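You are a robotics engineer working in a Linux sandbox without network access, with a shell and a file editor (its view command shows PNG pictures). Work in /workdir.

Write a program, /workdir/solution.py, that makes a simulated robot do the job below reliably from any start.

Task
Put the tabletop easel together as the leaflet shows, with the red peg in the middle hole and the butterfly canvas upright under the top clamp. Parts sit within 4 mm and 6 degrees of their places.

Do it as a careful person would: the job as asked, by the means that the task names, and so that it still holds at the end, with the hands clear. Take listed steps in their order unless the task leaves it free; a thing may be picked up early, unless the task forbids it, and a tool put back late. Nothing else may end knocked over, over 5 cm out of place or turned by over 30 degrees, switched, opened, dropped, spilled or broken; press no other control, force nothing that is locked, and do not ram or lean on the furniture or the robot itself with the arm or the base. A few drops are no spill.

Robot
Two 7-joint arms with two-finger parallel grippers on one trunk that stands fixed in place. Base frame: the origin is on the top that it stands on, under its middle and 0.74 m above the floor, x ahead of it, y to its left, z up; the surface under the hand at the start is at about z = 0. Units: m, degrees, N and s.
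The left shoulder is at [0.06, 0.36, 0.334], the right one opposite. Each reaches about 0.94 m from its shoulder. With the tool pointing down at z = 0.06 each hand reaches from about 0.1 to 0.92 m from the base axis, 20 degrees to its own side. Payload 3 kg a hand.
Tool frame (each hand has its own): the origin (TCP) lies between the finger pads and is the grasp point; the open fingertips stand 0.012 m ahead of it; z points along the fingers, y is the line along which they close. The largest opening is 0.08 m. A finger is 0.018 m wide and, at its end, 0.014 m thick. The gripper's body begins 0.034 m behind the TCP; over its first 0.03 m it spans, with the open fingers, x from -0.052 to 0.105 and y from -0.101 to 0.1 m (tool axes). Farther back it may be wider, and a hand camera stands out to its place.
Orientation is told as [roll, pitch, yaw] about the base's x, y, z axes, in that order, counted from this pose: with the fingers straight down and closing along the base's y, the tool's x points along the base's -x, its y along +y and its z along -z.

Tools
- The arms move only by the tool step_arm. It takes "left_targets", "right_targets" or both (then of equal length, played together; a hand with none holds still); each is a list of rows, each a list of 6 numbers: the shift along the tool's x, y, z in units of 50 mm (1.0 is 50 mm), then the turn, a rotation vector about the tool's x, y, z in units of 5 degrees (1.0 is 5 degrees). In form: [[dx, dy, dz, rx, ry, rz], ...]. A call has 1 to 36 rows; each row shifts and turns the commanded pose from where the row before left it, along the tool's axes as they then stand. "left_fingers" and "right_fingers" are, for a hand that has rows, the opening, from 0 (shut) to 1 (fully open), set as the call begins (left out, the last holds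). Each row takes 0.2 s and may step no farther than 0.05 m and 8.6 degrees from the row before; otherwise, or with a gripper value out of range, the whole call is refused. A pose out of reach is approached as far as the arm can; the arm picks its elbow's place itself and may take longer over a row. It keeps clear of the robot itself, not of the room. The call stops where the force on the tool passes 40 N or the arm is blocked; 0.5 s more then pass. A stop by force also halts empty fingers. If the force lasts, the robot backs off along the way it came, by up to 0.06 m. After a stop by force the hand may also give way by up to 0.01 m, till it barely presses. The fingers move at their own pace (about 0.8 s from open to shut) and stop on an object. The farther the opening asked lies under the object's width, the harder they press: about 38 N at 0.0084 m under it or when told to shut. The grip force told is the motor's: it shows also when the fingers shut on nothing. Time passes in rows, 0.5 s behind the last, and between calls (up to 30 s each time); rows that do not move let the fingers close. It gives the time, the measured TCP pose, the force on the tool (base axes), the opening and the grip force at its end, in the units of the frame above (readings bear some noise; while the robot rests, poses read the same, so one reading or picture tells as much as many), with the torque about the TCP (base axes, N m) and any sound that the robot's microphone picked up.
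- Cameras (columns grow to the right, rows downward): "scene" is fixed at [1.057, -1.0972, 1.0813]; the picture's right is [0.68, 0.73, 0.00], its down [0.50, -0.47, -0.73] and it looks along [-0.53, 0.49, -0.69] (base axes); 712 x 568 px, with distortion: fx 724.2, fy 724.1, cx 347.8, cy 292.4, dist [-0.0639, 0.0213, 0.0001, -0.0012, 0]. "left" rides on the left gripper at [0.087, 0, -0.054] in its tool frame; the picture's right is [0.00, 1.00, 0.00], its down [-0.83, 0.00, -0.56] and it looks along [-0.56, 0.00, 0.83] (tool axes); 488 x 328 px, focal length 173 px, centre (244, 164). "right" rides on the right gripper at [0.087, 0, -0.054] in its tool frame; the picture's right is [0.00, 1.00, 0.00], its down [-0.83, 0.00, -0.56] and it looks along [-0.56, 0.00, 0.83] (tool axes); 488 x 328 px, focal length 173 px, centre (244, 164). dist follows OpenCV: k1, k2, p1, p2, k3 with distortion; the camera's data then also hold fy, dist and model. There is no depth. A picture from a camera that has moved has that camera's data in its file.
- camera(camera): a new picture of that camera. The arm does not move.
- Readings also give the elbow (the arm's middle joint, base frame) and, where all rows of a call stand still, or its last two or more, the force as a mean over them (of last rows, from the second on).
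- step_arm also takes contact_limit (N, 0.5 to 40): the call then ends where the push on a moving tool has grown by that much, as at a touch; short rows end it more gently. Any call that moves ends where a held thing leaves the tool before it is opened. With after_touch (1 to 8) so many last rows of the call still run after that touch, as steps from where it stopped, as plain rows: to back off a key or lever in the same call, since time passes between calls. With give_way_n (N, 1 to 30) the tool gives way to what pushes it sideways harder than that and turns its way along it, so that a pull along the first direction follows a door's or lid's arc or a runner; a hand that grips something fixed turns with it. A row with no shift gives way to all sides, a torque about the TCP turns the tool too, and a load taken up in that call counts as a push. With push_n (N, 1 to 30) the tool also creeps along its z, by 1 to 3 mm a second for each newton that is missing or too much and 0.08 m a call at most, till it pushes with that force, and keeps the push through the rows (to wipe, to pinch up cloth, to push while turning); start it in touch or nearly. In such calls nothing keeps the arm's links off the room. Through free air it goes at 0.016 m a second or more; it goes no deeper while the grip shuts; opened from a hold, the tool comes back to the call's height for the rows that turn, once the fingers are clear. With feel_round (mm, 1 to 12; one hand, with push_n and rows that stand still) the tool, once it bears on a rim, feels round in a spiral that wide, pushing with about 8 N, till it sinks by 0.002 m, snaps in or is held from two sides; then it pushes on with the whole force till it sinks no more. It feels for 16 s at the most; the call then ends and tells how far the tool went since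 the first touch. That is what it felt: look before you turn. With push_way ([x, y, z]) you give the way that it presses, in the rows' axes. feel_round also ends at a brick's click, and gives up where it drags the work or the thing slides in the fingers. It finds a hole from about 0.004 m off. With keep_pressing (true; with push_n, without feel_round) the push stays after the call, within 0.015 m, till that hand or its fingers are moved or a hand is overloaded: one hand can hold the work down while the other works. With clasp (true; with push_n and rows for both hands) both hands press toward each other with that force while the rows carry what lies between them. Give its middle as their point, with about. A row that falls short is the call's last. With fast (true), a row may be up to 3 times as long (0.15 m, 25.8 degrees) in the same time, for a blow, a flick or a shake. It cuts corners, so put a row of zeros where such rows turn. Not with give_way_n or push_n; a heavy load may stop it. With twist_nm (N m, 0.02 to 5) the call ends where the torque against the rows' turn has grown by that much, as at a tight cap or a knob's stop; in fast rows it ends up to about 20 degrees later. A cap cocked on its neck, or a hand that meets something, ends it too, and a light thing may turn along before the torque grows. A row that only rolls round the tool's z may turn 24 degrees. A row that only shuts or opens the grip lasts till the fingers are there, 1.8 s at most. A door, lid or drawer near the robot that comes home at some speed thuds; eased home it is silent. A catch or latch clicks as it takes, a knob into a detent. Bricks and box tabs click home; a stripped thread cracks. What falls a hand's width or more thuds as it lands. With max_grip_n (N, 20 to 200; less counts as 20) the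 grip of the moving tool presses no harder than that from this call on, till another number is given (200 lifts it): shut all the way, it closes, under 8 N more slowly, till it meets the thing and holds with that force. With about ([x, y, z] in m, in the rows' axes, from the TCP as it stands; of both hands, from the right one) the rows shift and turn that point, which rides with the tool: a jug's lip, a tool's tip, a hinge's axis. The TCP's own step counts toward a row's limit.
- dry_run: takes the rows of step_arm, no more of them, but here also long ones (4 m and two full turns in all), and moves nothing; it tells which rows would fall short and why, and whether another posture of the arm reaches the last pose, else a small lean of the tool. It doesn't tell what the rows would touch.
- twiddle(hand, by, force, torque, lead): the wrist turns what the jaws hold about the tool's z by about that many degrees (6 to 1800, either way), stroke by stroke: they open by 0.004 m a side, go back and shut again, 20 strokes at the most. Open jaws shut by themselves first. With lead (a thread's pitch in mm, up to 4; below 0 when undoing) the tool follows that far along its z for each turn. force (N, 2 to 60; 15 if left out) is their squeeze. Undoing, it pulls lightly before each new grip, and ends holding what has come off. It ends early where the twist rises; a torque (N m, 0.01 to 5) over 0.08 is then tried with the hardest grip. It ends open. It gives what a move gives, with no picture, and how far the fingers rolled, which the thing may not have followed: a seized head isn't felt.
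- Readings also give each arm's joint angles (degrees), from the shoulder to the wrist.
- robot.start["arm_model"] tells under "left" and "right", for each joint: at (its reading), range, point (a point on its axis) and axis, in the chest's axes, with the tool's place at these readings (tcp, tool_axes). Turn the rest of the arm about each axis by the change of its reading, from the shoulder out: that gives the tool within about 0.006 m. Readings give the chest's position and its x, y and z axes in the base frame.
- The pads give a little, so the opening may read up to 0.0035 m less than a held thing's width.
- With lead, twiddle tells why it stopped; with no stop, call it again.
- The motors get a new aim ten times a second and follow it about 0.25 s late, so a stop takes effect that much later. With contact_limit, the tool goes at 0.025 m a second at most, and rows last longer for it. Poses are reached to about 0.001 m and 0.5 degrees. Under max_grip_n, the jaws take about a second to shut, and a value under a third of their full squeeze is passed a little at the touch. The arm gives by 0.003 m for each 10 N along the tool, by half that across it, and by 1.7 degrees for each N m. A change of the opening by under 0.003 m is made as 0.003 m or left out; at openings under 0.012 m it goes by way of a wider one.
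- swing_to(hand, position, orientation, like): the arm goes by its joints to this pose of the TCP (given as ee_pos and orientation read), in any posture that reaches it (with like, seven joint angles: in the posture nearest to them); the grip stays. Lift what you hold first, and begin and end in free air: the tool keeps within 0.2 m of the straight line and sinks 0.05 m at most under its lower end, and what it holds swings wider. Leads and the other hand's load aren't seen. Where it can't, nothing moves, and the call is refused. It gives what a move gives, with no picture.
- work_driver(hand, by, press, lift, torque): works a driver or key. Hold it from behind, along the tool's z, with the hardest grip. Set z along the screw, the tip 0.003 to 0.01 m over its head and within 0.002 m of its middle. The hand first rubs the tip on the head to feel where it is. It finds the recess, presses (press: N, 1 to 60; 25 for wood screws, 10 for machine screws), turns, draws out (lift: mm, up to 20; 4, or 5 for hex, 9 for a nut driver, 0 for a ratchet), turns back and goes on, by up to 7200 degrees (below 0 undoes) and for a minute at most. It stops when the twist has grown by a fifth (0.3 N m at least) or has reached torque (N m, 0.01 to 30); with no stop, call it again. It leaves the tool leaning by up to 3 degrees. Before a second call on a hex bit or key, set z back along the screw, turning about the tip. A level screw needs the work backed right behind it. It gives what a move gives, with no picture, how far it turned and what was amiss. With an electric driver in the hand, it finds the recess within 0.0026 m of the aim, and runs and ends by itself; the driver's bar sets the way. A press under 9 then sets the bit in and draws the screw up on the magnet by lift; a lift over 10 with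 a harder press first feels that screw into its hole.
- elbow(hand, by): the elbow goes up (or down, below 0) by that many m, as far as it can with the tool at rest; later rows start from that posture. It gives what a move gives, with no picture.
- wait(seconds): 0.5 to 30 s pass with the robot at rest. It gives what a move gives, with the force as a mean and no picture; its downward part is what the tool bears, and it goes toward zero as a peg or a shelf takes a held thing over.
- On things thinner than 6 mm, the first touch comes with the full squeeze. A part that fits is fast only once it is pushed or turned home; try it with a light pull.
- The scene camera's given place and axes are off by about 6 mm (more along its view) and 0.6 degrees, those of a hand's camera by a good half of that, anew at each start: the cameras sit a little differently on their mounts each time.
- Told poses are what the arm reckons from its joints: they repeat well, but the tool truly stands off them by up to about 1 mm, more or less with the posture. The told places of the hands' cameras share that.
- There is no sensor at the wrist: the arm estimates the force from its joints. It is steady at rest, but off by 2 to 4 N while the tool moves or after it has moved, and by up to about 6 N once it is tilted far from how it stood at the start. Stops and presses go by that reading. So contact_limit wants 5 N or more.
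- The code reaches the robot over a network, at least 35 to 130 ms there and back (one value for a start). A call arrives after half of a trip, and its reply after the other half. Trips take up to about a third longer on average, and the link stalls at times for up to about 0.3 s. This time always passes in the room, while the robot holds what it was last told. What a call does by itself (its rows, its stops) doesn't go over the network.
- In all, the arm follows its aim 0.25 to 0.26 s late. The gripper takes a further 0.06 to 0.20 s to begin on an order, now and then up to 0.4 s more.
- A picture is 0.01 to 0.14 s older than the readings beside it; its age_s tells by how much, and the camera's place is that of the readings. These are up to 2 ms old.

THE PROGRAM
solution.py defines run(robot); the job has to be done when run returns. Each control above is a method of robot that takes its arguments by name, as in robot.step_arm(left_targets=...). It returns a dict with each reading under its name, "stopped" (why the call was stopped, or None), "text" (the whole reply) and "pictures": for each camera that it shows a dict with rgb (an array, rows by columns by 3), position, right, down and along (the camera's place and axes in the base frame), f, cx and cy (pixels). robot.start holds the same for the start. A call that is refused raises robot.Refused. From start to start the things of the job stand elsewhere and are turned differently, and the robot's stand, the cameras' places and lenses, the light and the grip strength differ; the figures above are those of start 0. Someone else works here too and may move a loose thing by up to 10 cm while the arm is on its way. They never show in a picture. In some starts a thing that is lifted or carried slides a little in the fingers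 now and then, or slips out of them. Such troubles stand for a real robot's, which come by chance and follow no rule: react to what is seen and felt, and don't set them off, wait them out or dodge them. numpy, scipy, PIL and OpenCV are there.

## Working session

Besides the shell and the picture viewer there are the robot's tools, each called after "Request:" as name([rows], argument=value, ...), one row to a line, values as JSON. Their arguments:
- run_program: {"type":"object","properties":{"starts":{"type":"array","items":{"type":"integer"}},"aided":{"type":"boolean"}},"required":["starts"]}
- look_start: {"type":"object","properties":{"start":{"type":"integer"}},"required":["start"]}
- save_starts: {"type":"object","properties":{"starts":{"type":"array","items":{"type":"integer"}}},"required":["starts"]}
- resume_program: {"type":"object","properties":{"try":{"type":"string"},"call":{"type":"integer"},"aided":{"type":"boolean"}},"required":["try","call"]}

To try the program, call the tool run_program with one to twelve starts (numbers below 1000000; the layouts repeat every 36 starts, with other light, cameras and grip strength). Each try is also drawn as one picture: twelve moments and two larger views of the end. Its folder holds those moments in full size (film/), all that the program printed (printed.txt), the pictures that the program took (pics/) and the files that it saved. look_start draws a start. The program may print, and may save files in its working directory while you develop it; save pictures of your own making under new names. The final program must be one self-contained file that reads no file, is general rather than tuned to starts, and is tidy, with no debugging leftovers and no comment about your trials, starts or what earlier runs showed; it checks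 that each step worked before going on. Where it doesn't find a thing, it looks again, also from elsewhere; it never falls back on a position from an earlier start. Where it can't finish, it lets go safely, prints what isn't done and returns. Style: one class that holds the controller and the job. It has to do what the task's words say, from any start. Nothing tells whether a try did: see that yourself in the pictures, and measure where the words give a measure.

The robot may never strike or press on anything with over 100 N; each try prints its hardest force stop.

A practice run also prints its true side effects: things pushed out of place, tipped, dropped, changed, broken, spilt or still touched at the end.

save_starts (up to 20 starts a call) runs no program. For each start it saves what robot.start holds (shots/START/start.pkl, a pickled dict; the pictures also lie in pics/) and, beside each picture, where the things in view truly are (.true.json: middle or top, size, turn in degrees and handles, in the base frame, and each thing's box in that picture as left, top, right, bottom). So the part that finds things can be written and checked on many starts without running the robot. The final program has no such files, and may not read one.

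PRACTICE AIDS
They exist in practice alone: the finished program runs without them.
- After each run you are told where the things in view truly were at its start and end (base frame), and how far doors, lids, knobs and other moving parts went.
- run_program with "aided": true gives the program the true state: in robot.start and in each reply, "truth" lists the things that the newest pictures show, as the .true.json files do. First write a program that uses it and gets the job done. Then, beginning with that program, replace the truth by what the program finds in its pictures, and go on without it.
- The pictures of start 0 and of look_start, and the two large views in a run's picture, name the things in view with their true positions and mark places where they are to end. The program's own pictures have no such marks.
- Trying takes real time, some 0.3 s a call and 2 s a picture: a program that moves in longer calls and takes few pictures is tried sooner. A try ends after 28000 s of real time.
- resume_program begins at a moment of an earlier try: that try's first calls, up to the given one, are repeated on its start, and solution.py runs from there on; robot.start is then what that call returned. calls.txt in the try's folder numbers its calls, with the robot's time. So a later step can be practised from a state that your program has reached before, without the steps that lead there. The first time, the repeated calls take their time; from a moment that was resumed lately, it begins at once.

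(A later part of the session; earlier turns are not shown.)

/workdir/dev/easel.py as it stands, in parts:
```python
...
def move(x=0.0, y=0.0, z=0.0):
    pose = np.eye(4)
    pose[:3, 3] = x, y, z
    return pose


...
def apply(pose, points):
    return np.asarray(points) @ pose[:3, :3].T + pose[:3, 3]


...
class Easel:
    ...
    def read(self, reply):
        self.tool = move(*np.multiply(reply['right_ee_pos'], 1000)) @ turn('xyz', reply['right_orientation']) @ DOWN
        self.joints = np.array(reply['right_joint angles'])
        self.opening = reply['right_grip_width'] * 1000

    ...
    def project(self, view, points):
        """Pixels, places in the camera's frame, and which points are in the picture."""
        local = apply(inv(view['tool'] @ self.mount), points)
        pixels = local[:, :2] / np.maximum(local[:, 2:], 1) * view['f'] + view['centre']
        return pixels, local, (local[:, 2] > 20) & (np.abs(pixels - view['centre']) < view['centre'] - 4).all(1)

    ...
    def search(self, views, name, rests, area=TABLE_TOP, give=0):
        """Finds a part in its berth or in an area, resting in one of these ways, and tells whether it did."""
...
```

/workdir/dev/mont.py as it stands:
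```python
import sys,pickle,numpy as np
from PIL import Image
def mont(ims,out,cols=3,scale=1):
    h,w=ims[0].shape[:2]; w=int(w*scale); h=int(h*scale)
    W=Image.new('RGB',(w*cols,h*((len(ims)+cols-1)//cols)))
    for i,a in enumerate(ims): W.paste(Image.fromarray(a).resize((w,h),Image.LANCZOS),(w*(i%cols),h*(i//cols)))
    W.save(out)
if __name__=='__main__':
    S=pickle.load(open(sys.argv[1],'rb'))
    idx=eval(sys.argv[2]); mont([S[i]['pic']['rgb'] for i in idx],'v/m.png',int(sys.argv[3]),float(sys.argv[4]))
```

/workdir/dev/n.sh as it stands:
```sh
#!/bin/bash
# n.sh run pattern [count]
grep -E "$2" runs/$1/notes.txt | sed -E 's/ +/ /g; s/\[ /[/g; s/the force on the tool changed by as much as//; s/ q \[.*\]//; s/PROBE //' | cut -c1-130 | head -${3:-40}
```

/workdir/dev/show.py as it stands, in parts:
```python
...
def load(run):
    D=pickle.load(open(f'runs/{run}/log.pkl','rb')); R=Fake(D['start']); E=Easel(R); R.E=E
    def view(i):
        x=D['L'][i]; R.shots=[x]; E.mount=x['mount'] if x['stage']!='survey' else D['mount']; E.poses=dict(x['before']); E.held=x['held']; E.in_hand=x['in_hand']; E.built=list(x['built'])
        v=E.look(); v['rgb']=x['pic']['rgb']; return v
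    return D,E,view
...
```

View /workdir/runs/030_start76/film.png

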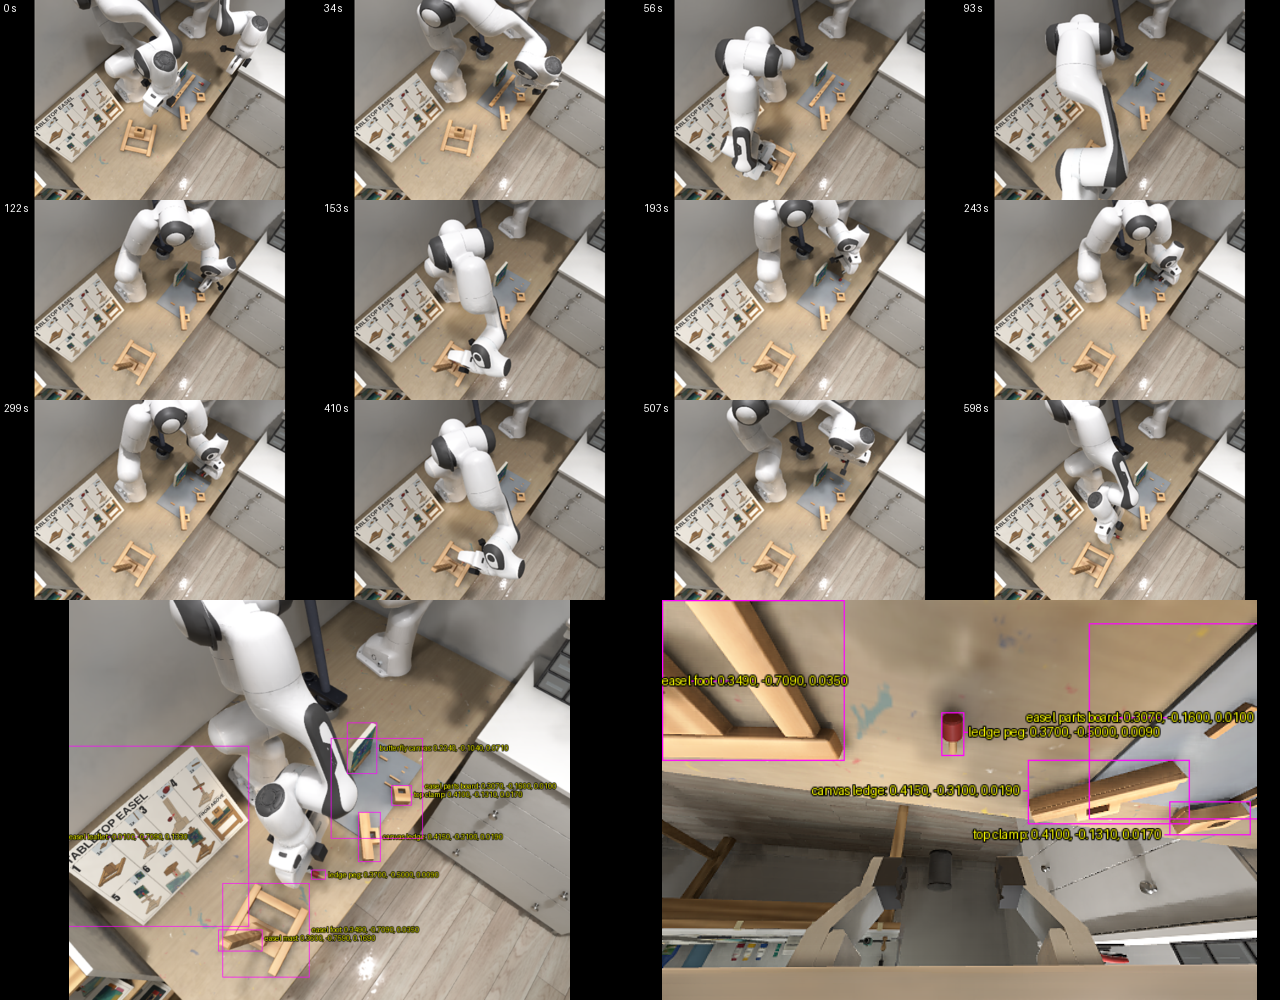

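```bash
cd /workdir && cat dev/t16.py; cat dev/show.py; cat dev/tt.py; dev/n.sh 030_start76 "fit v" 200 | sed -n 8,60p
```

```text
from show import *
# true displacement in hand, per first held view
for run in sys.argv[1:]:
    D=pickle.load(open(f'runs/{run}/log.pkl','rb')); out=[]; seen=None
    for x in D['L']:
        n=x['held']
        if n and n!=seen and x['truth']:
            T=x['tool']@x['in_hand']; e=err(n,T,x['truth']); t=[a for a in x['truth'] if a['name']==NAMES[n]]
            if t:
                tl=np.degrees(np.arccos(abs(T[2,1 if n=='peg' else 2]))); out.append(f"{n[:3]}{(-e[:3]).round().astype(int)}{t[0]['tilt']-tl:.0f}".replace('[ ','[').replace('  ',' '))
                F=x['read']['right_finger_force']
        seen=n
    if out: print(run[-2:],F,*out)
from off import *
from mont import mont
def load(run):
    D=pickle.load(open(f'runs/{run}/log.pkl','rb')); R=Fake(D['start']); E=Easel(R); R.E=E
    def view(i):
        x=D['L'][i]; R.shots=[x]; E.mount=x['mount'] if x['stage']!='survey' else D['mount']; E.poses=dict(x['before']); E.held=x['held']; E.in_hand=x['in_hand']; E.built=list(x['built'])
        v=E.look(); v['rgb']=x['pic']['rgb']; return v
    return D,E,view
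def draw(E,v,poses,scale=2):
    im=cv2.resize(v['rgb'],None,fx=scale,fy=scale,interpolation=cv2.INTER_CUBIC)
    if not poses: return im
    boxes=np.concatenate([T@SHAPES[n] for n,T in poses.items()])
    for n,T in poses.items():
        e=E.visible(v,n,T,boxes)
        if len(e):
            for u,w in np.round((E.project(v,apply(T,e[:,0]))[0]+.5)*scale-.5).astype(int): im[w:w+1+(scale>2),u:u+2]=(0,0,255)
    return im
if __name__=='__main__':
    D,E,view=load(sys.argv[1]); ims=[]; sc=float(sys.argv[4]); crop=eval(sys.argv[5]) if len(sys.argv)>5 else None
    for i in eval(sys.argv[2]):
        v=view(i); x=D['L'][i]; P={**x['before'],**({x['held']:x['tool']@x['in_hand']} if x['held'] else {}),**x.get('after',{})}; P.pop('leaflet',None)
        im=draw(E,v,P,sc)
        if crop: im=im[int(crop[2]*sc):int(crop[3]*sc),int(crop[0]*sc):int(crop[1]*sc)]
        im=np.ascontiguousarray(im); cv2.putText(im,f"{i} {x['stage']}",(4,16),0,.55,(255,0,0),2); ims.append(im)
    mont(ims,'v/m.png',int(sys.argv[3]),1)
# true track of a part over a run
import pickle,sys
D=pickle.load(open(f'runs/{sys.argv[1]}/log.pkl','rb')); last=None; out=[]
for i,x in enumerate(D['L']):
    t=[([round(1000*c) for c in t['centre']],round(t['yaw']),t['tilt']) for t in x['truth'] or [] if sys.argv[2] in t['name']]
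    if t and t!=last and not x['held']: out.append(f"v{i} c{x['call']} {x['stage'][:7]} {t[0]}".replace(', ',',')); last=t
print(' | '.join(out))
[18 search] refit v [0, 1, 2, 3, 4, 5] 0.47 clamp [-0. -0. 0. -0.2 0.1 0. ]
[22 take foot] fit v [6] 0.64 foot [0.9 -0.7 0.4 0.3 -0.6 0.3]
[22 take foot] fit v [6] 0.65 foot [0.1 0. 0.1 0. -0.1 -0. ]
[24 take foot] fit v [6, 7] 0.65 foot [0.9 -0.9 0.8 0.3 -0.9 0.2]
[24 take foot] fit v [7] 0.68 foot [0. -0.2 -0.1 -0.1 -0. 0. ]
[26 take foot] fit v [6, 7, 8] 0.65 foot [0.9 -1.1 0.7 0.2 -0.8 0.2]
[26 take foot] fit v [8] 0.65 foot [-0. -0.1 -0.1 -0.1 0. 0. ]
[37 stand_foot] fit v [9] 0.64 foot [-1.3 0.2 -0.7 0.2 0.1 -0.2]
[45 take mast] fit v [10] 0.86 mast [0.3 -0.1 -0.2 -0.1 -0. -0. ]
[45 take mast] fit v [10] 0.86 mast [0. 0. -0. -0. -0. -0.]
[47 take mast] fit v [10, 11] 0.88 mast [0.3 -0. 0. -0.1 -0.1 -0. ]
[47 take mast] fit v [11] 0.88 mast [0. 0. 0. -0. 0. 0.]
[49 take mast] fit v [10, 11, 12] 0.86 mast [0.3 0.1 0.1 -0.1 -0.2 -0. ]
[49 take mast] fit v [12] 0.81 mast [0. 0. -0.1 0. 0. 0. ]
[57 put mast] fit v [13] 0.60 foot [-0.1 -0.2 -0.1 0. 0. -0. ]
[67 release mast] fit v [14] 0.66 foot [-1. 0.3 -0.1 0. 0. 0.4]
[67 release mast] fit v [14] 0.83 mast [0.2 -0.2 -0.3 -0.6 -0.1 -0.6]
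[73 take peg] fit v [15] 0.59 peg [-1. 0.9 -0.7 0. -0. 1.6]
[73 take peg] fit v [15] 0.57 peg [-0. -0. -0. 0. -0. 0.]
[75 take peg] fit v [15, 16] 0.62 peg [-0.7 0.5 -0.3 0. -0. 2.2]
[75 take peg] fit v [16] 0.57 peg [-0. -0. 0. 0. -0. 0.]
[77 take peg] fit v [15, 16, 17] 0.63 peg [-0.5 0.6 -0.1 0. -0. 1.4]
[77 take peg] fit v [17] 0.55 peg [-0. -0. 0. 0. -0. -0.]
[85 put peg] fit v [18] 0.69 foot+mast [1. 1.6 -0.3 0. 0. -0.3]
[85 put peg] fit v [18] 0.91 mast [0. 0. 0. -0.2 0.1 0. ]
[87 put peg] fit v [19] 0.59 mast [0.4 -0. -0.4 0. 0. 0. ]
[90 put peg] fit v [20] 0.31 foot+mast [-0.9 -2.4 1.8 1.1 -0.9 -1.5]
[95 put peg] fit v [22] 0.36 foot+mast [-2.3 0.3 -0.4 -0.2 -0.2 -0.3]
[95 put peg] refit v [22] 0.72 foot+mast [-0.8 6.9 -0.3 0.1 -0.1 -1.2]
[95 put peg] fit v [22] 0.93 mast [-0.1 0. 0. 0.1 -0. -0. ]
[97 put peg] fit v [23] 0.61 mast [-0.3 -0. 0.2 0. 0.1 -0. ]
[100 put peg] fit v [24] 0.35 foot+mast [-0.5 -1.5 2.2 0.4 -0.6 -1.1]
[124 search] refit v [27, 28] 0.72 peg [-0. -0. -0. 0.3 -0. -0.4]
[124 search] refit v [27, 28] 0.52 peg [-0.3 0.2 0. 0.1 -0.2 -3.9]
[124 search] refit v [27, 28] 0.53 peg [0.3 -0.3 0.1 0.3 -0. 4.8]
[124 search] refit v [27, 28] 0.71 peg [-1.7 0.1 0.3 0.3 -0. 14.6]
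[134 search] refit v [29, 30, 31, 32] 0.73 peg [-0. -0. -0. 0.3 -0. 0. ]
[134 search] refit v [29, 30, 31, 32] 0.73 peg [-0. 0. 0. -0.1 -0.2 -0.1]
[134 search] refit v [29, 30, 31, 32] 0.51 peg [-0. -0. -0. 0.3 -0. -0.4]
[134 search] refit v [29, 30, 31, 32] 0.51 peg [0.3 -0.2 0.3 0.3 -0. 5.5]
[141 take peg] fit v [33] 0.64 peg [0.6 0.8 -0.4 -0. 0. 0.5]
[141 take peg] fit v [33] 0.64 peg [0. 0. -0. -0. 0. 0.]
[143 take peg] fit v [33, 34] 0.60 peg [0.6 1. -0.9 -0. 0. -0.4]
[143 take peg] fit v [34] 0.51 peg [0.1 -0. -0. -0. 0. -0. ]
[145 take peg] fit v [33, 34, 35] 0.58 peg [0.7 1. -0.8 -0. 0. -0.4]
[145 take peg] fit v [35] 0.47 peg [0.1 0. 0. -0. 0. 0. ]
[170 take peg] fit v [38] 0.65 peg [1.7 0.1 -0.2 -0. 0. -0. ]
[170 take peg] fit v [38] 0.65 peg [0. 0. 0. -0. 0. 0.]
[172 take peg] fit v [38, 39] 0.62 peg [1.7 0.2 -0.4 -0. 0. -0.4]
[172 take peg] fit v [39] 0.52 peg [0. 0. 0. -0. 0. -0.]
[174 take peg] fit v [38, 39, 40] 0.58 peg [1.7 -0.1 0.4 -0. 0. -0.3]
[174 take peg] fit v [40] 0.40 peg [0. 0.1 0. -0. 0. 0. ]
[198 take peg] fit v [43] 0.65 peg [0.5 -0. -0.5 -0. 0. 0.9]
```

```bash
cd /workdir && python3 dev/t16.py 030_start76 030_start78 030_start60; python3 - <<'E'
import pickle
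for r in ('76','78','60'):
    D=pickle.load(open(f'runs/030_start{r}/log.pkl','rb'))
    print(r,[(i,x['call'],x['stage']) for i,x in enumerate(D['L']) if x['held']=='peg'])
E
python3 dev/show.py 030_start76 "[17,18,19,20,22,23]" 3 3 "(170,320,90,270)"
```

```text
76 24.4 mas[-1 1 0]-0 peg[-4 -1 -3]-1 peg[-1 0 2]-1 peg[1 0 2]-0 peg[1 0 2]-1 peg[-3 0 -1]-2 peg[-1 0 -1]1
78 35.0 mas[0 -1 0]-0 peg[-2 -2 -1]-1 peg[0 1 0]0 led[0 0 1]1 can[-1 -1 1]0 can[0 1 0]1
60 24.3 mas[-1 2 -1]-1 peg[-1 -1 -1]-1 led[-1 0 -1]-1 can[1 0 0]0 cla[0 1 0]0
76 [(18, 85, 'put peg'), (19, 87, 'put peg'), (20, 90, 'put peg'), (21, 92, 'start'), (22, 95, 'put peg'), (23, 97, 'put peg'), (24, 100, 'put peg'), (25, 102, 'start'), (36, 153, 'start'), (37, 154, 'start'), (41, 182, 'start'), (42, 183, 'start'), (46, 210, 'start'), (47, 211, 'start'), (57, 275, 'put peg'), (58, 276, 'start'), (59, 278, 'put peg'), (60, 279, 'start'), (82, 377, 'put peg'), (83, 379, 'put peg'), (84, 382, 'put peg'), (85, 384, 'start')]
78 [(18, 79, 'put peg'), (19, 81, 'put peg'), (20, 84, 'put peg'), (21, 86, 'start'), (22, 89, 'put peg'), (23, 90, 'start'), (41, 176, 'put peg'), (42, 178, 'put peg'), (43, 181, 'put peg'), (44, 183, 'put peg')]
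60 [(25, 117, 'put peg'), (26, 119, 'put peg'), (27, 122, 'put peg'), (28, 124, 'start'), (29, 127, 'put peg'), (30, 129, 'put peg'), (31, 132, 'put peg'), (32, 134, 'put peg')]
```

View /workdir/v/m.png

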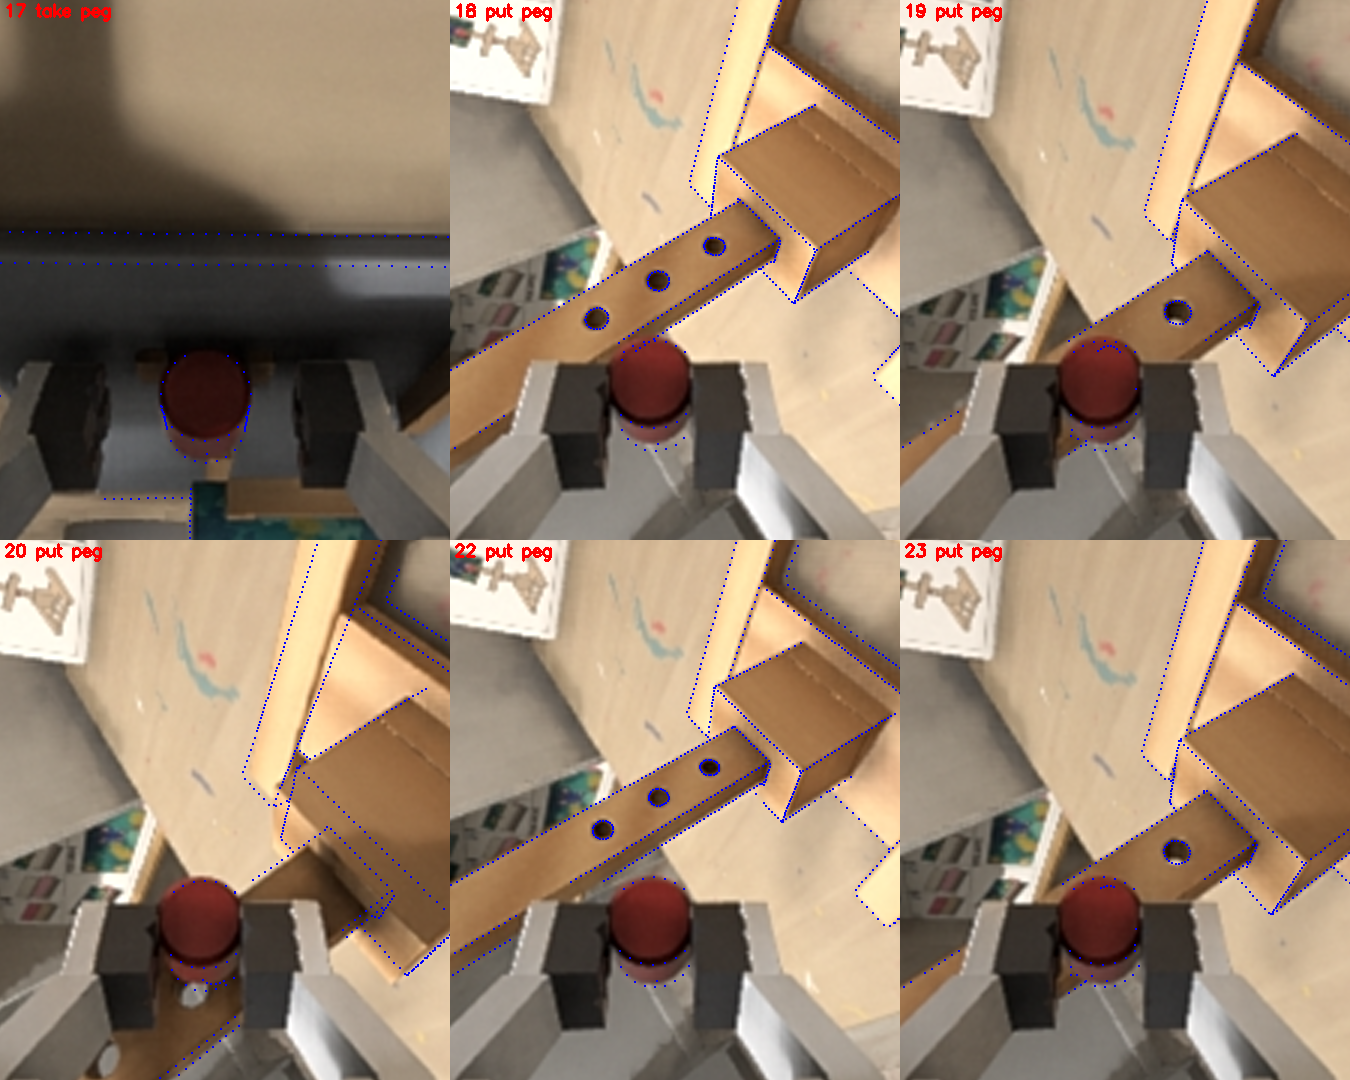

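```bash
cd /workdir && dev/n.sh 030_start77 "TROUBLE|STOP|SOUND|PROBE (tip|slid|found|mispl|load)|BEGIN|grip" 120 | tail -22; python3 dev/tt.py 030_start77 butterfly; echo; dev/n.sh 030_start78 "TROUBLE|STOP|SOUND|PROBE (tip|slid|found|mispl|load|edge|lower)|BEGIN|grip" 200 | sed -n '/canvas/,$p' | head -42; python3 dev/tt.py 030_start78 butterfly | cut -c1-600
```

```text
[122 release peg] misplacement peg 0.15 0.66
[122 pick_up ledge] BEGIN
[122 pick_up ledge] grip plan_placing [62. -20. 17. -0. -135. -0.] 32.2 54.2 [-9. 6. -11. 159. 46. 55. 13.] 1
[133 put ledge] BEGIN
[136 measure_load] load 0.64 0.64
[136 measure_load] slid [-0.3 0.7 0.8 0.2 0.2 -0.2] 0.64
[141 put ledge] STOP row 11 :  [3.2, 1.6, 0.7] w 31.5 34.1 at [237. -725. 139.] t 224.4
[141 put ledge] slide err [-1.1 -0.9 -0.3 -0.1 0.5 -0. ] F [3.2, 1.6, 0.7] w 31.5 STOPPED
[144 release ledge] misplacement ledge 0.31 0.69
[144 pick_up canvas] BEGIN
[144 pick_up canvas] grip plan_placing [47. 0. 113. -0. -138. -0.] 17 39 [53. -6. 23. 151. -10. 76. -13.] 0
[157 put canvas] BEGIN
[158 put canvas] STOP stopped : the held thing left the tool; the commanded pose is n [-2.8, -2.1, -0.4] w 0.0 26.4 at [284. -174.
[158 put canvas] TROUBLE the canvas slipped out of the fingers
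[160 start] SOUND heard: thud, thud, thud
[161 pick_up canvas] BEGIN
[161 find canvas] BEGIN
[169 search] found 0.32
[177 search] found 0.29
[185 search] found 0.21
[205 search] found 0.24
[205 find canvas] TROUBLE the canvas is not to be found
v0 c4 survey ([170,-153,71],93,0) | v40 c159 start ([480,-192,-24],84,142) | v41 c165 find ca ([907,-757,-731],-156,90)

[208 pick_up canvas] BEGIN
[208 pick_up canvas] grip plan_placing [47. 0. 113. -0. -138. -0.] 17 39 [44. 1. 18. 142. -16. 77. -14.] 0
[218 put canvas] BEGIN
[224 measure_load] load 0.28 0.71
[224 measure_load] slid [3. -0.8 -1.6 -0.2 0.3 -0.1] 0.71
[226 put canvas] STOP row 11 :  [1.4, -0.1, 1.4] w 16.6 34.9 at [328. -762. 251.] t 358.0
[226 put canvas] slide err [-1. 0.5 -0.5 -0.2 0.3 0.1] F [1.4, -0.1, 1.4] w 16.6 STOPPED
[226 put canvas] lower -10 [0.5 0.1 1.9] True
[229 release canvas] misplacement canvas 0.92 0.57
[234 release canvas] misplacement canvas 1.08 0.53
[236 release canvas] misplacement canvas 0.86 0.39
[243 put canvas] TROUBLE the canvas did not go into its place
[244 put canvas] BEGIN
[247 measure_load] load 0.16 0.18
[247 measure_load] slid [0.2 -0.6 0.2 0.1 0.1 -0.2] 0.16
[247 measure_load] TROUBLE the canvas has shifted in the fingers
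[254 put_back] STOP row 3 :  [0.3, 2.4, 1.2] w 16.4 34.8 at [254. -93. 178.] t 400.6
[254 put_back] slide err [-2.2 0.6 -2. 0.4 -0.3 -0.2] F [0.3, 2.4, 1.2] w 16.4 STOPPED
[255 put_back] STOP row 3 :  [-0.5, 2.3, 0.3] w 16.4 35.3 at [254. -93. 178.] t 401.9
[255 put_back] slide err [-2.3 0.2 -2.1 0.4 -0.3 -0.1] F [-0.5, 2.3, 0.3] w 16.4 STOPPED
[256 put_back] STOP row 4 :  [-0.1, 1.2, 1.3] w 16.4 34.8 at [254. -92. 176.] t 403.3
[256 put_back] slide err [-3.3 0.1 -3. 0.5 -0.2 0. ] F [-0.1, 1.2, 1.3] w 16.4 STOPPED
[258 pick_up canvas] BEGIN
[258 pick_up canvas] grip plan_placing [47. 0. 113. -0. -138. -0.] 17 39 [46. -4. 16. 138. -13. 87. -17.] 0
[261 take canvas] TROUBLE the canvas is not where it was
[264 pick_up canvas] BEGIN
[264 find canvas] BEGIN
[273 search] found 0.48
[282 search] found 0.63
[293 pick_up canvas] edge 0.13
[293 pick_up canvas] TROUBLE the table's edge is not to be seen
[296 pick_up canvas] BEGIN
[296 find canvas] BEGIN
[304 search] found 0.49
[313 search] found 0.62
[324 pick_up canvas] edge 0.24
[324 pick_up canvas] TROUBLE the table's edge is not to be seen
[327 pick_up canvas] BEGIN
[327 find canvas] BEGIN
[335 search] found 0.53
[344 search] found 0.59
[355 pick_up canvas] edge 0.25
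v0 c4 survey ([249,-144,71],85,0) | v55 c229 release ([372,-742,206],-167,13) | v61 c261 take ca ([169,-86,12],73,92)
```

View /workdir/runs/030_start77/film.png

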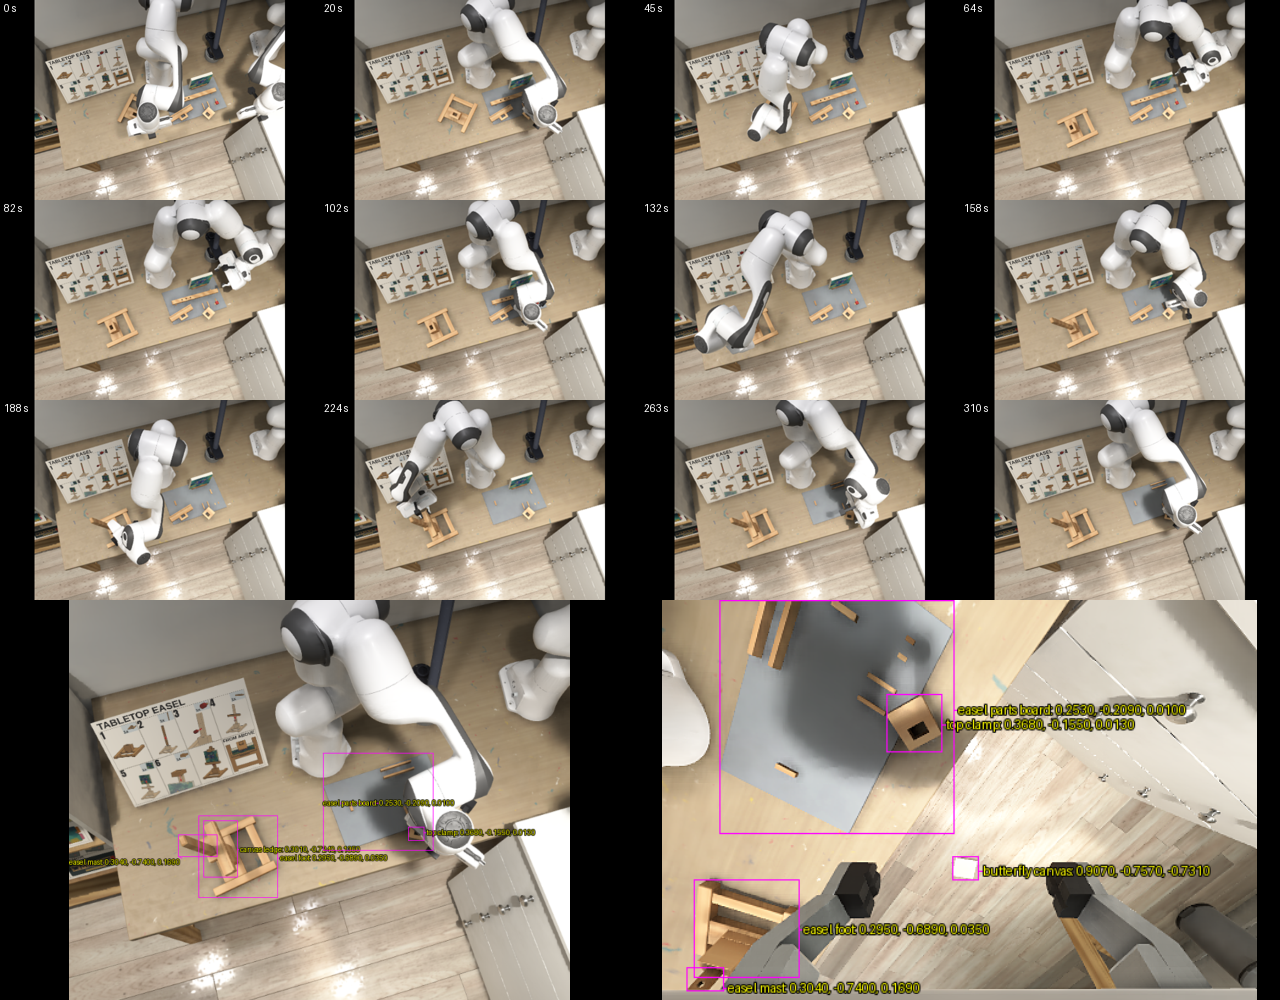

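```bash
cd /workdir && python3 dev/show.py 030_start78 "[54,55,56,57,58,59]" 3 1; dev/n.sh 030_start78 "^\[(22[4-9]|2[34][0-9]) " 40
```

```text
[224 measure_load] load 0.28 0.71
[224 measure_load] slid [3. -0.8 -1.6 -0.2 0.3 -0.1] 0.71
[224 put canvas] fit v [54] 0.41 foot+mast+peg+ledge [1.8 -2.2 0.4 -0.1 -0. 1.2]
[224 put canvas] refit v [54] 0.41 foot+mast+peg+ledge [1.5 -2.1 0.5 -0.1 -0. 0.9]
[224 put canvas] fit v [54] 0.43 mast+peg+ledge [-0. -0. 0. -0.1 0. 0.8]
[225 put canvas] slide err [-0.2 -0.1 0.2 0. -0.1 0.1] F [2.0, 0.1, 1.1] w 16.6 
[226 put canvas] STOP row 11 :  [1.4, -0.1, 1.4] w 16.6 34.9 at [328. -762. 251.] t 358.0
[226 put canvas] slide err [-1. 0.5 -0.5 -0.2 0.3 0.1] F [1.4, -0.1, 1.4] w 16.6 STOPPED
[226 put canvas] lower -10 [0.5 0.1 1.9] True
[228 release canvas] slide err [-0.2 0. -0.1 -0.2 -0.1 0.1] F [0.7, 0.2, 1.3] w 30.7 
[229 release canvas] fit v [55] 0.53 foot+mast+peg+ledge [-1.5 1.3 -0. 0.1 -0.1 -1. ]
[229 release canvas] refit v [55] 0.53 foot+mast+peg+ledge [-1.6 1.3 0.1 0.1 -0.1 -1.2]
[229 release canvas] fit v [55] 0.51 mast+peg+ledge [0. 0. -0. 0. -0. 1.]
[229 release canvas] fit v [55] 0.57 canvas [3.8 0.3 -0.4 -0.2 -0.1 -0.2]
[229 release canvas] misplacement canvas 0.92 0.57
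[230 release canvas] slide err [0.1 -0. 0.1 -0.2 -0.1 0.1] F [1.2, 0.2, 0.7] w 30.7 
[234 release canvas] fit v [56] 0.44 foot+mast+peg+ledge [0.5 2.1 -0.2 0. -0. -0.3]
[234 release canvas] refit v [56] 0.45 foot+mast+peg+ledge [0.5 2.5 -0.2 0. -0. -0.2]
[234 release canvas] fit v [56] 0.45 mast+peg+ledge [-0. -0. -0. 1.6 -0.6 -1. ]
[234 release canvas] fit v [56] 0.53 canvas [4. 0.9 0.5 -0.9 -0.1 1.5]
[234 release canvas] misplacement canvas 1.08 0.53
[236 release canvas] fit v [57] 0.45 foot+mast+peg+ledge [-0. 0.4 -0.8 0. 0. -0.5]
[236 release canvas] refit v [57] 0.45 foot+mast+peg+ledge [-0.2 0.6 -0.8 0. 0.1 -0.4]
[236 release canvas] fit v [57] 0.48 mast+peg+ledge [-0. 0. -0. 0.1 0.1 0.2]
[236 release canvas] fit v [57] 0.39 canvas [2.7 1.4 0.5 -0.5 0. 0. ]
[236 release canvas] misplacement canvas 0.86 0.39
[240 release canvas] slide err [-0.5 -0.2 0.4 -0.1 0. -0.1] F [2.2, 0.3, 1.5] w 30.7 
[241 release canvas] slide err [-0.1 0. 0.2 0.1 -0. 0.1] F [1.1, -0.5, 0.5] w 30.7 
[243 put canvas] slide err [-0. -0.5 0. 0. -0.1 0.1] F [1.1, -0.1, -0.7] w 16.6 
[243 put canvas] TROUBLE the canvas did not go into its place
[243 start] entry
[244 put canvas] BEGIN
[245 put canvas] slide err [-0.5 0.1 -0.1 0. -0.1 0.1] F [1.2, 0.3, 0.1] w 16.6 
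[247 measure_load] load 0.16 0.18
[247 measure_load] slid [0.2 -0.6 0.2 0.1 0.1 -0.2] 0.16
[247 measure_load] TROUBLE the canvas has shifted in the fingers
[247 start] entry
```

View /workdir/v/m.png

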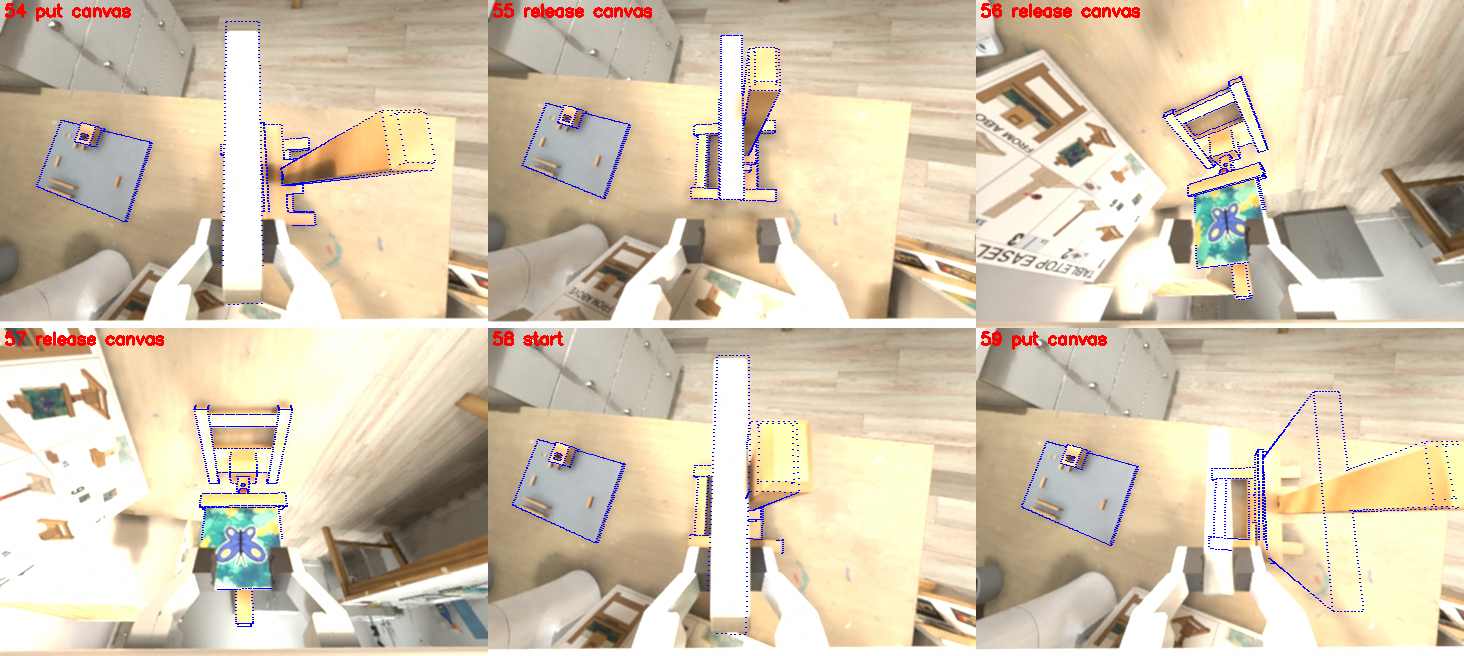

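```bash
cd /workdir && python3 - <<'E'
import pickle,sys,numpy as np
sys.path.insert(0,'dev')
from easel import *
D=pickle.load(open(f'runs/030_start78/log.pkl','rb'))
for i in (53,54,55,57,58,59,60):
    x=D['L'][i]; print(i,x['call'],x['tool'][:3,3].round(),x['read']['clock'],[(t['name'][-6:],[round(1000*c) for c in t['centre']],round(t['yaw']),t['tilt']) for t in x['truth'] if t['name'][-4:] in('foot','nvas')], (x['tool']@x['in_hand']@move(z=65))[:3,3].round() if x['held'] else '')
E
sed -n 240,250p runs/030_start78/calls.txt | cut -c1-200; python3 dev/show.py 030_start78 "[53,54,58,59]" 4 2 "(180,330,0,328)"
```

```text
53 216 [253. -97. 117.] 337.5 [('l foot', [368, -700, 35], -169, 0), ('canvas', [249, -144, 71], 85, 0)] 
54 224 [ 324. -724.  286.] 350.4 [('l foot', [368, -700, 35], -169, 0), ('canvas', [368, -705, 241], -169, 13)] [ 369. -704.  240.]
55 229 [ 292. -780.  294.] 361.0 [('l foot', [368, -700, 35], -169, 0), ('canvas', [372, -742, 206], -167, 13)] 
57 236 [ 344. -572.  300.] 373.2 [('l foot', [368, -700, 35], -169, 0), ('canvas', [372, -742, 206], -167, 13)] 
58 244 [ 330. -764.  268.] 387.1 [('l foot', [368, -700, 35], -169, 0), ('canvas', [373, -744, 223], -167, 13)] [ 373. -745.  223.]
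59 247 [ 320. -700.  288.] 390.8 [('l foot', [368, -700, 35], -169, 0), ('canvas', [341, -679, 206], -162, 25)] [ 364. -681.  243.]
60 248 [ 320. -700.  288.] 390.8 [('l foot', [368, -700, 35], -169, 0), ('canvas', [341, -679, 206], -162, 25)] [ 364. -681.  243.]
240 380.7 s step_arm
241 384.3 s step_arm
242 385.5 s step_arm
243 387.1 s step_arm
244 387.2 s camera
245 389.4 s step_arm
246 390.8 s swing_to
247 390.9 s camera
248 391.4 s camera
249 393.2 s swing_to
250 394.8 s swing_to
```

View /workdir/v/m.png

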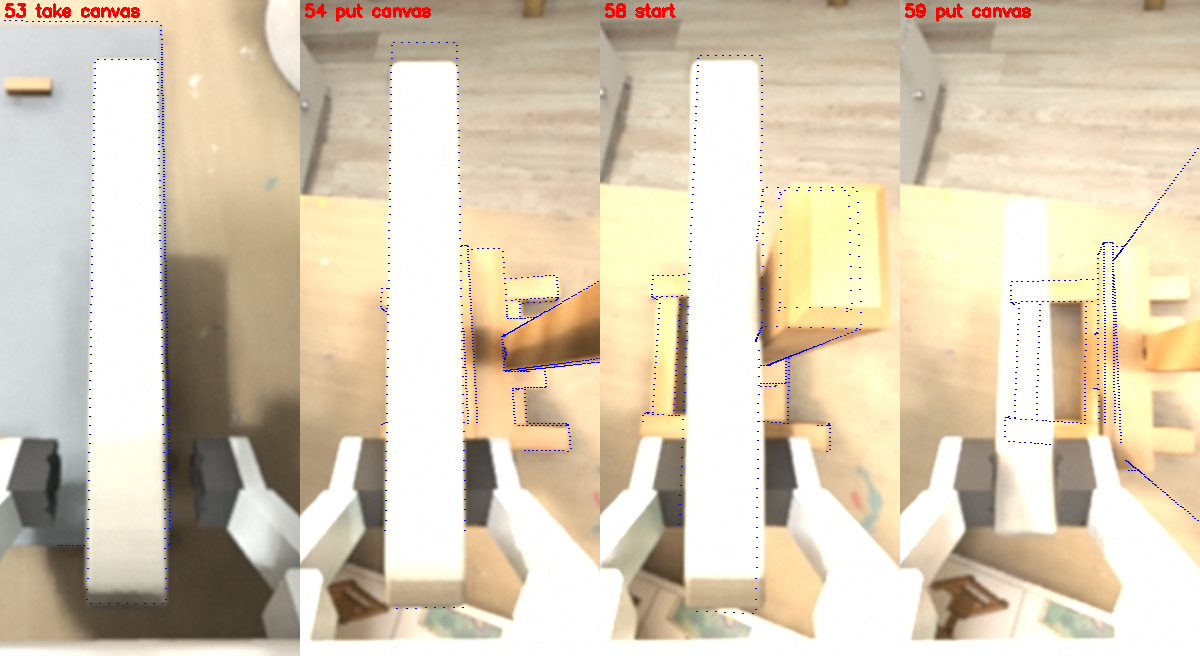

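```bash
cd /workdir && cat > dev/t40.py <<'E'
import glob,re,os
rows=[]
for f in sorted(glob.glob('runs/0[123]*/notes.txt')):
    run=f.split('/')[1]
    if run[:3] in ('024','025','027','028','029'): continue
    L=open(f).read().split('\n')
    for i,l in enumerate(L):
        m=re.search(r'\[(\d+) (.*?)\] TROUBLE the (\w+) slipped',l)
        if m:
            st=[k for k in L[max(0,i-3):i] if 'STOP' in k and ' at [' in k]
            at=re.search(r'at \[(.*?)\] t ([\d.]+)',st[-1]) if st else None
            calls=open(f'runs/{run}/calls.txt').read().split('\n')
            c=[k for k in calls if k.startswith(m[1]+' ')]
            rows.append((m[3],run[:3]+'_'+run[9:],m[2].split()[0],c[0].split()[-1] if c else '',' '.join(at[1].replace('.','').split()) if at else ''))
for r in sorted(rows): print(*r)
E
python3 dev/t40.py | awk '{printf "%s; ", $0} END{print ""}' | sed 's/step_arm/st/g; s/swing_to/SW/g'; ls -d runs/0[123]*/notes.txt | wc -l
```

```text
canvas 018_40 take st 220 -40 188; canvas 018_40 take st 222 -50 172; canvas 023_48 put SW 443 -448 320; canvas 026_61 take st 266 -135 166; canvas 026_69 put SW 315 -452 360; canvas 026_70 put SW 302 -474 355; canvas 030_60 take st 292 -101 179; canvas 030_60 take st 310 -99 172; canvas 030_77 put SW 284 -174 226; clamp 023_50 take st 450 -208 67; clamp 023_54 take st 441 -174 76; clamp 026_61 take st 423 -176 92; clamp 030_60 take st 357 20 79; foot 011_38 put SW ; foot 012_38 put SW 365 -628 109; foot 023_50 stand_foot SW 346 -605 88; foot 023_54 stand_foot SW 271 -569 88; ledge 023_54 take st 427 -399 82; ledge 026_71 take st 498 -311 75; ledge 030_60 take st 402 -268 67; mast 023_49 put SW 488 -269 216; mast 030_77 put st 231 -78 143; peg 020_48 put st 405 -693 145; peg 030_76 put st 417 -589 196; peg 030_76 put_back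 SW 374 -43 85; peg 030_78 put_back SW 433 -241 124; 
67
```

```bash
cd /workdir && cat dev/off.py | head -40; cat > dev/t41.py <<'E'
# collect held-peg views
from show import *
import glob,re
out=[]
for f in sorted(glob.glob('runs/0[23]*/log.pkl')):
    run=f.split('/')[1]
    if run[:3] not in ('020','023','026','030'): continue
    D=pickle.load(open(f,'rb')); L=D['L']; notes=open(f'runs/{run}/notes.txt').read()
    for i,x in enumerate(L):
        if x['held']=='peg' and x['stage']=='put peg' and L[i-1]['stage']=='take peg':
            tips=re.findall(r'\[(\d+) put peg\] (PROBE tip|TROUBLE the peg did|TROUBLE the peg has)',notes); nxt=[t[1] for t in tips if x['call']<=int(t[0])<=x['call']+8]
            out.append(dict(run=run,i=i,pre=L[i-1],x=x,nxt=L[i+1],res='ok' if nxt[:2]==['PROBE tip']*2 and 'TROUBLE the peg did' not in nxt else 'miss',start={k:v for k,v in D['start'].items()}))
pickle.dump(out,open('pegs.pkl','wb')); print(len(out),[(o['run'][:3]+'_'+o['run'][9:],o['i']) for o in out if o['res']!='ok'])
ims=[]
for o in out[::3][:12]:
    im=cv2.resize(o['x']['pic']['rgb'][192:252,214:274],None,fx=5,fy=5,interpolation=cv2.INTER_CUBIC); ims.append(im)
mont(ims,'v/m.png',6,1)
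E
python3 dev/t41.py
```

```text
import sys,pickle,time,json; sys.path.insert(0,'/workdir/dev')
import easel
from easel import *
np.set_printoptions(suppress=True,linewidth=200,precision=1)
NAMES = {'foot': 'easel foot', 'mast': 'easel mast', 'peg': 'ledge peg', 'ledge': 'canvas ledge', 'canvas': 'butterfly canvas', 'clamp': 'top clamp', 'board': 'easel parts board', 'leaflet': 'easel leaflet'}
MID = {'foot': (0, 0, 35), 'mast': (0, 0, 145), 'peg': (0, 1, 0), 'ledge': (0, -8.5, 12.5), 'canvas': (0, 0, 65), 'clamp': (0, -8.5, 5.5), 'board': (0, 0, 10), 'leaflet': (0, 0, 133)}
def err(name, pose, truth):
    t = [x for x in truth if x['name'] == NAMES[name]]
    if not t: return np.full(4, np.nan)
    yaw = np.degrees(np.arctan2(pose[1, 0], pose[0, 0]))
    return np.r_[apply(pose, np.array(MID[name])) - np.multiply(t[0]['centre'], 1000), (yaw - t[0]['yaw'] + 180) % 360 - 180]
class Fake:
    def __init__(s,start,shots=()): s.start=start; s.shots=list(shots)
    def camera(s,camera):
        x=s.shots.pop(0); s.E.read(x['read']); return dict(pictures={'right':x['pic']})
def surveyed(path):
    D=pickle.load(open(path,'rb')); R=Fake(D['start'],D['shots']); E=Easel(R); R.E=E
    E.travel=lambda *a,**k:None
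    look=E.look
    E.survey(); del E.travel
    return E,sum([x['truth'] or [] for x in D['shots']],[])
if __name__=='__main__':
    out={}
    for s in range(36,48):
        t=time.time(); E,truth=surveyed(f'runs/007_start{s}/survey.pkl')
        print(s,round(time.time()-t,1),*[f'{n[:3]}{err(n,T,truth).round()}' for n,T in E.poses.items()])
        out[s]=E.poses
    pickle.dump(out,open('dev/poses.pkl','wb'))
37 [('020_48', 19), ('020_54', 21), ('020_57', 21), ('026_61', 18), ('026_62', 18), ('030_60', 25), ('030_76', 18), ('030_76', 57), ('030_76', 82), ('030_78', 18)]
```

View /workdir/v/m.png

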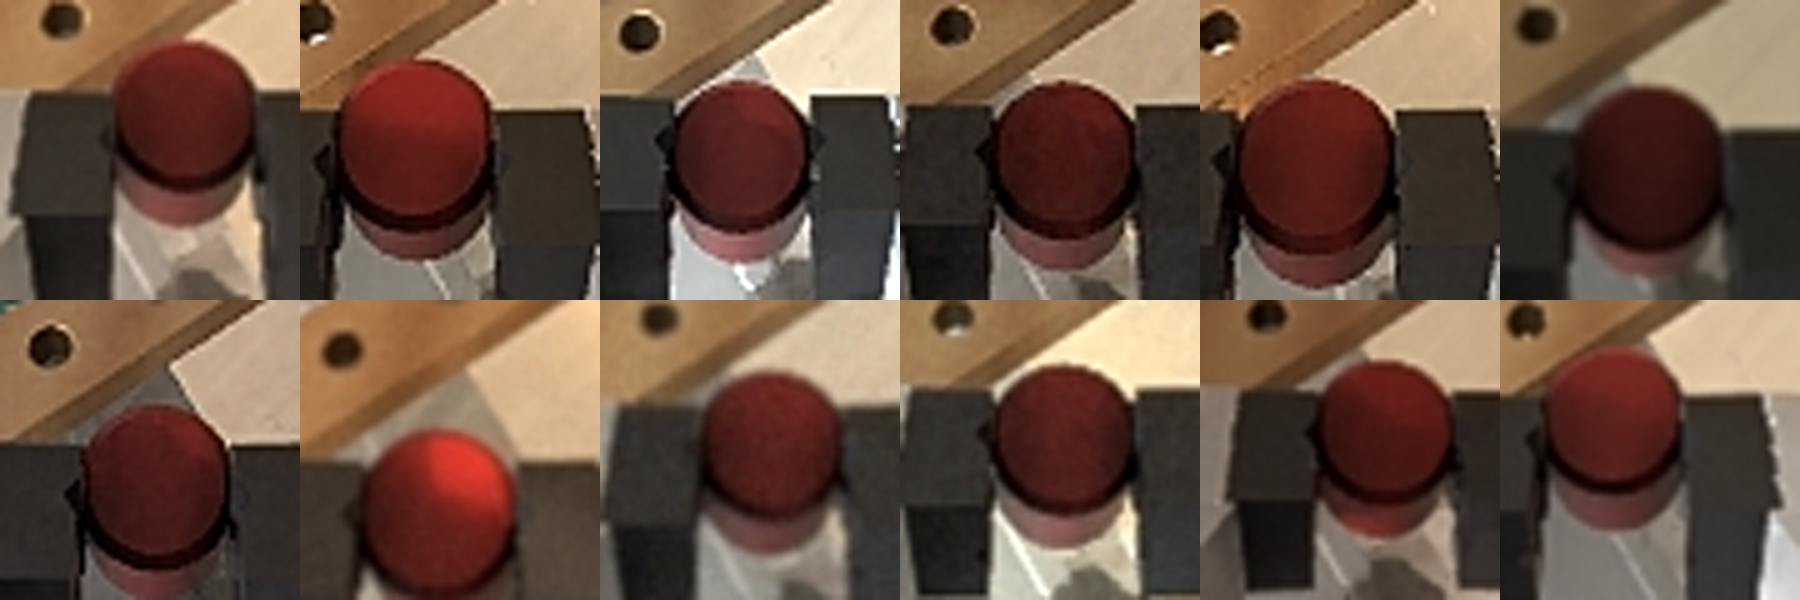

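```bash
cd /workdir && cat > dev/t42.py <<'E'
from show import *
import glob
c=[]
for run in ('030_start76','030_start78','030_start60','030_start72','026_start61','026_start62','030_start74','030_start75'):
    D,E,view=load(run)
    for i,x in enumerate(D['L']):
        P={**x['before'],**x.get('after',{})}
        if 'peg' in P and x['held']!='peg' and x['stage']!='survey':
            eye=apply(inv(P['peg']),(x['tool']@x['mount'])[:3,3]); d=norm(eye); ang=np.degrees(np.arccos(-eye[1]/d))
            if d<190 and 35<ang<130: c.append((d,ang,run,i))
c.sort(); ims=[]
for d,ang,run,i in c[:40:4]:
    D,E,view=load(run); v=view(i); x=D['L'][i]; P={**x['before'],**x.get('after',{})}
    u,w=E.project(v,apply(P['peg'],[(0,-3,0)]))[0][0].astype(int)
    if 25<u<460 and 25<w<300:
        im=cv2.resize(v['rgb'][w-25:w+25,u-25:u+25],None,fx=6,fy=6,interpolation=cv2.INTER_CUBIC); cv2.putText(im,f'{d:.0f} {ang:.0f} {run[-2:]} {i}',(4,16),0,.55,(0,0,255),2); ims.append(im)
mont(ims,'v/m.png',5,1)
E
python3 dev/t42.py
```

```text
(no output)
```

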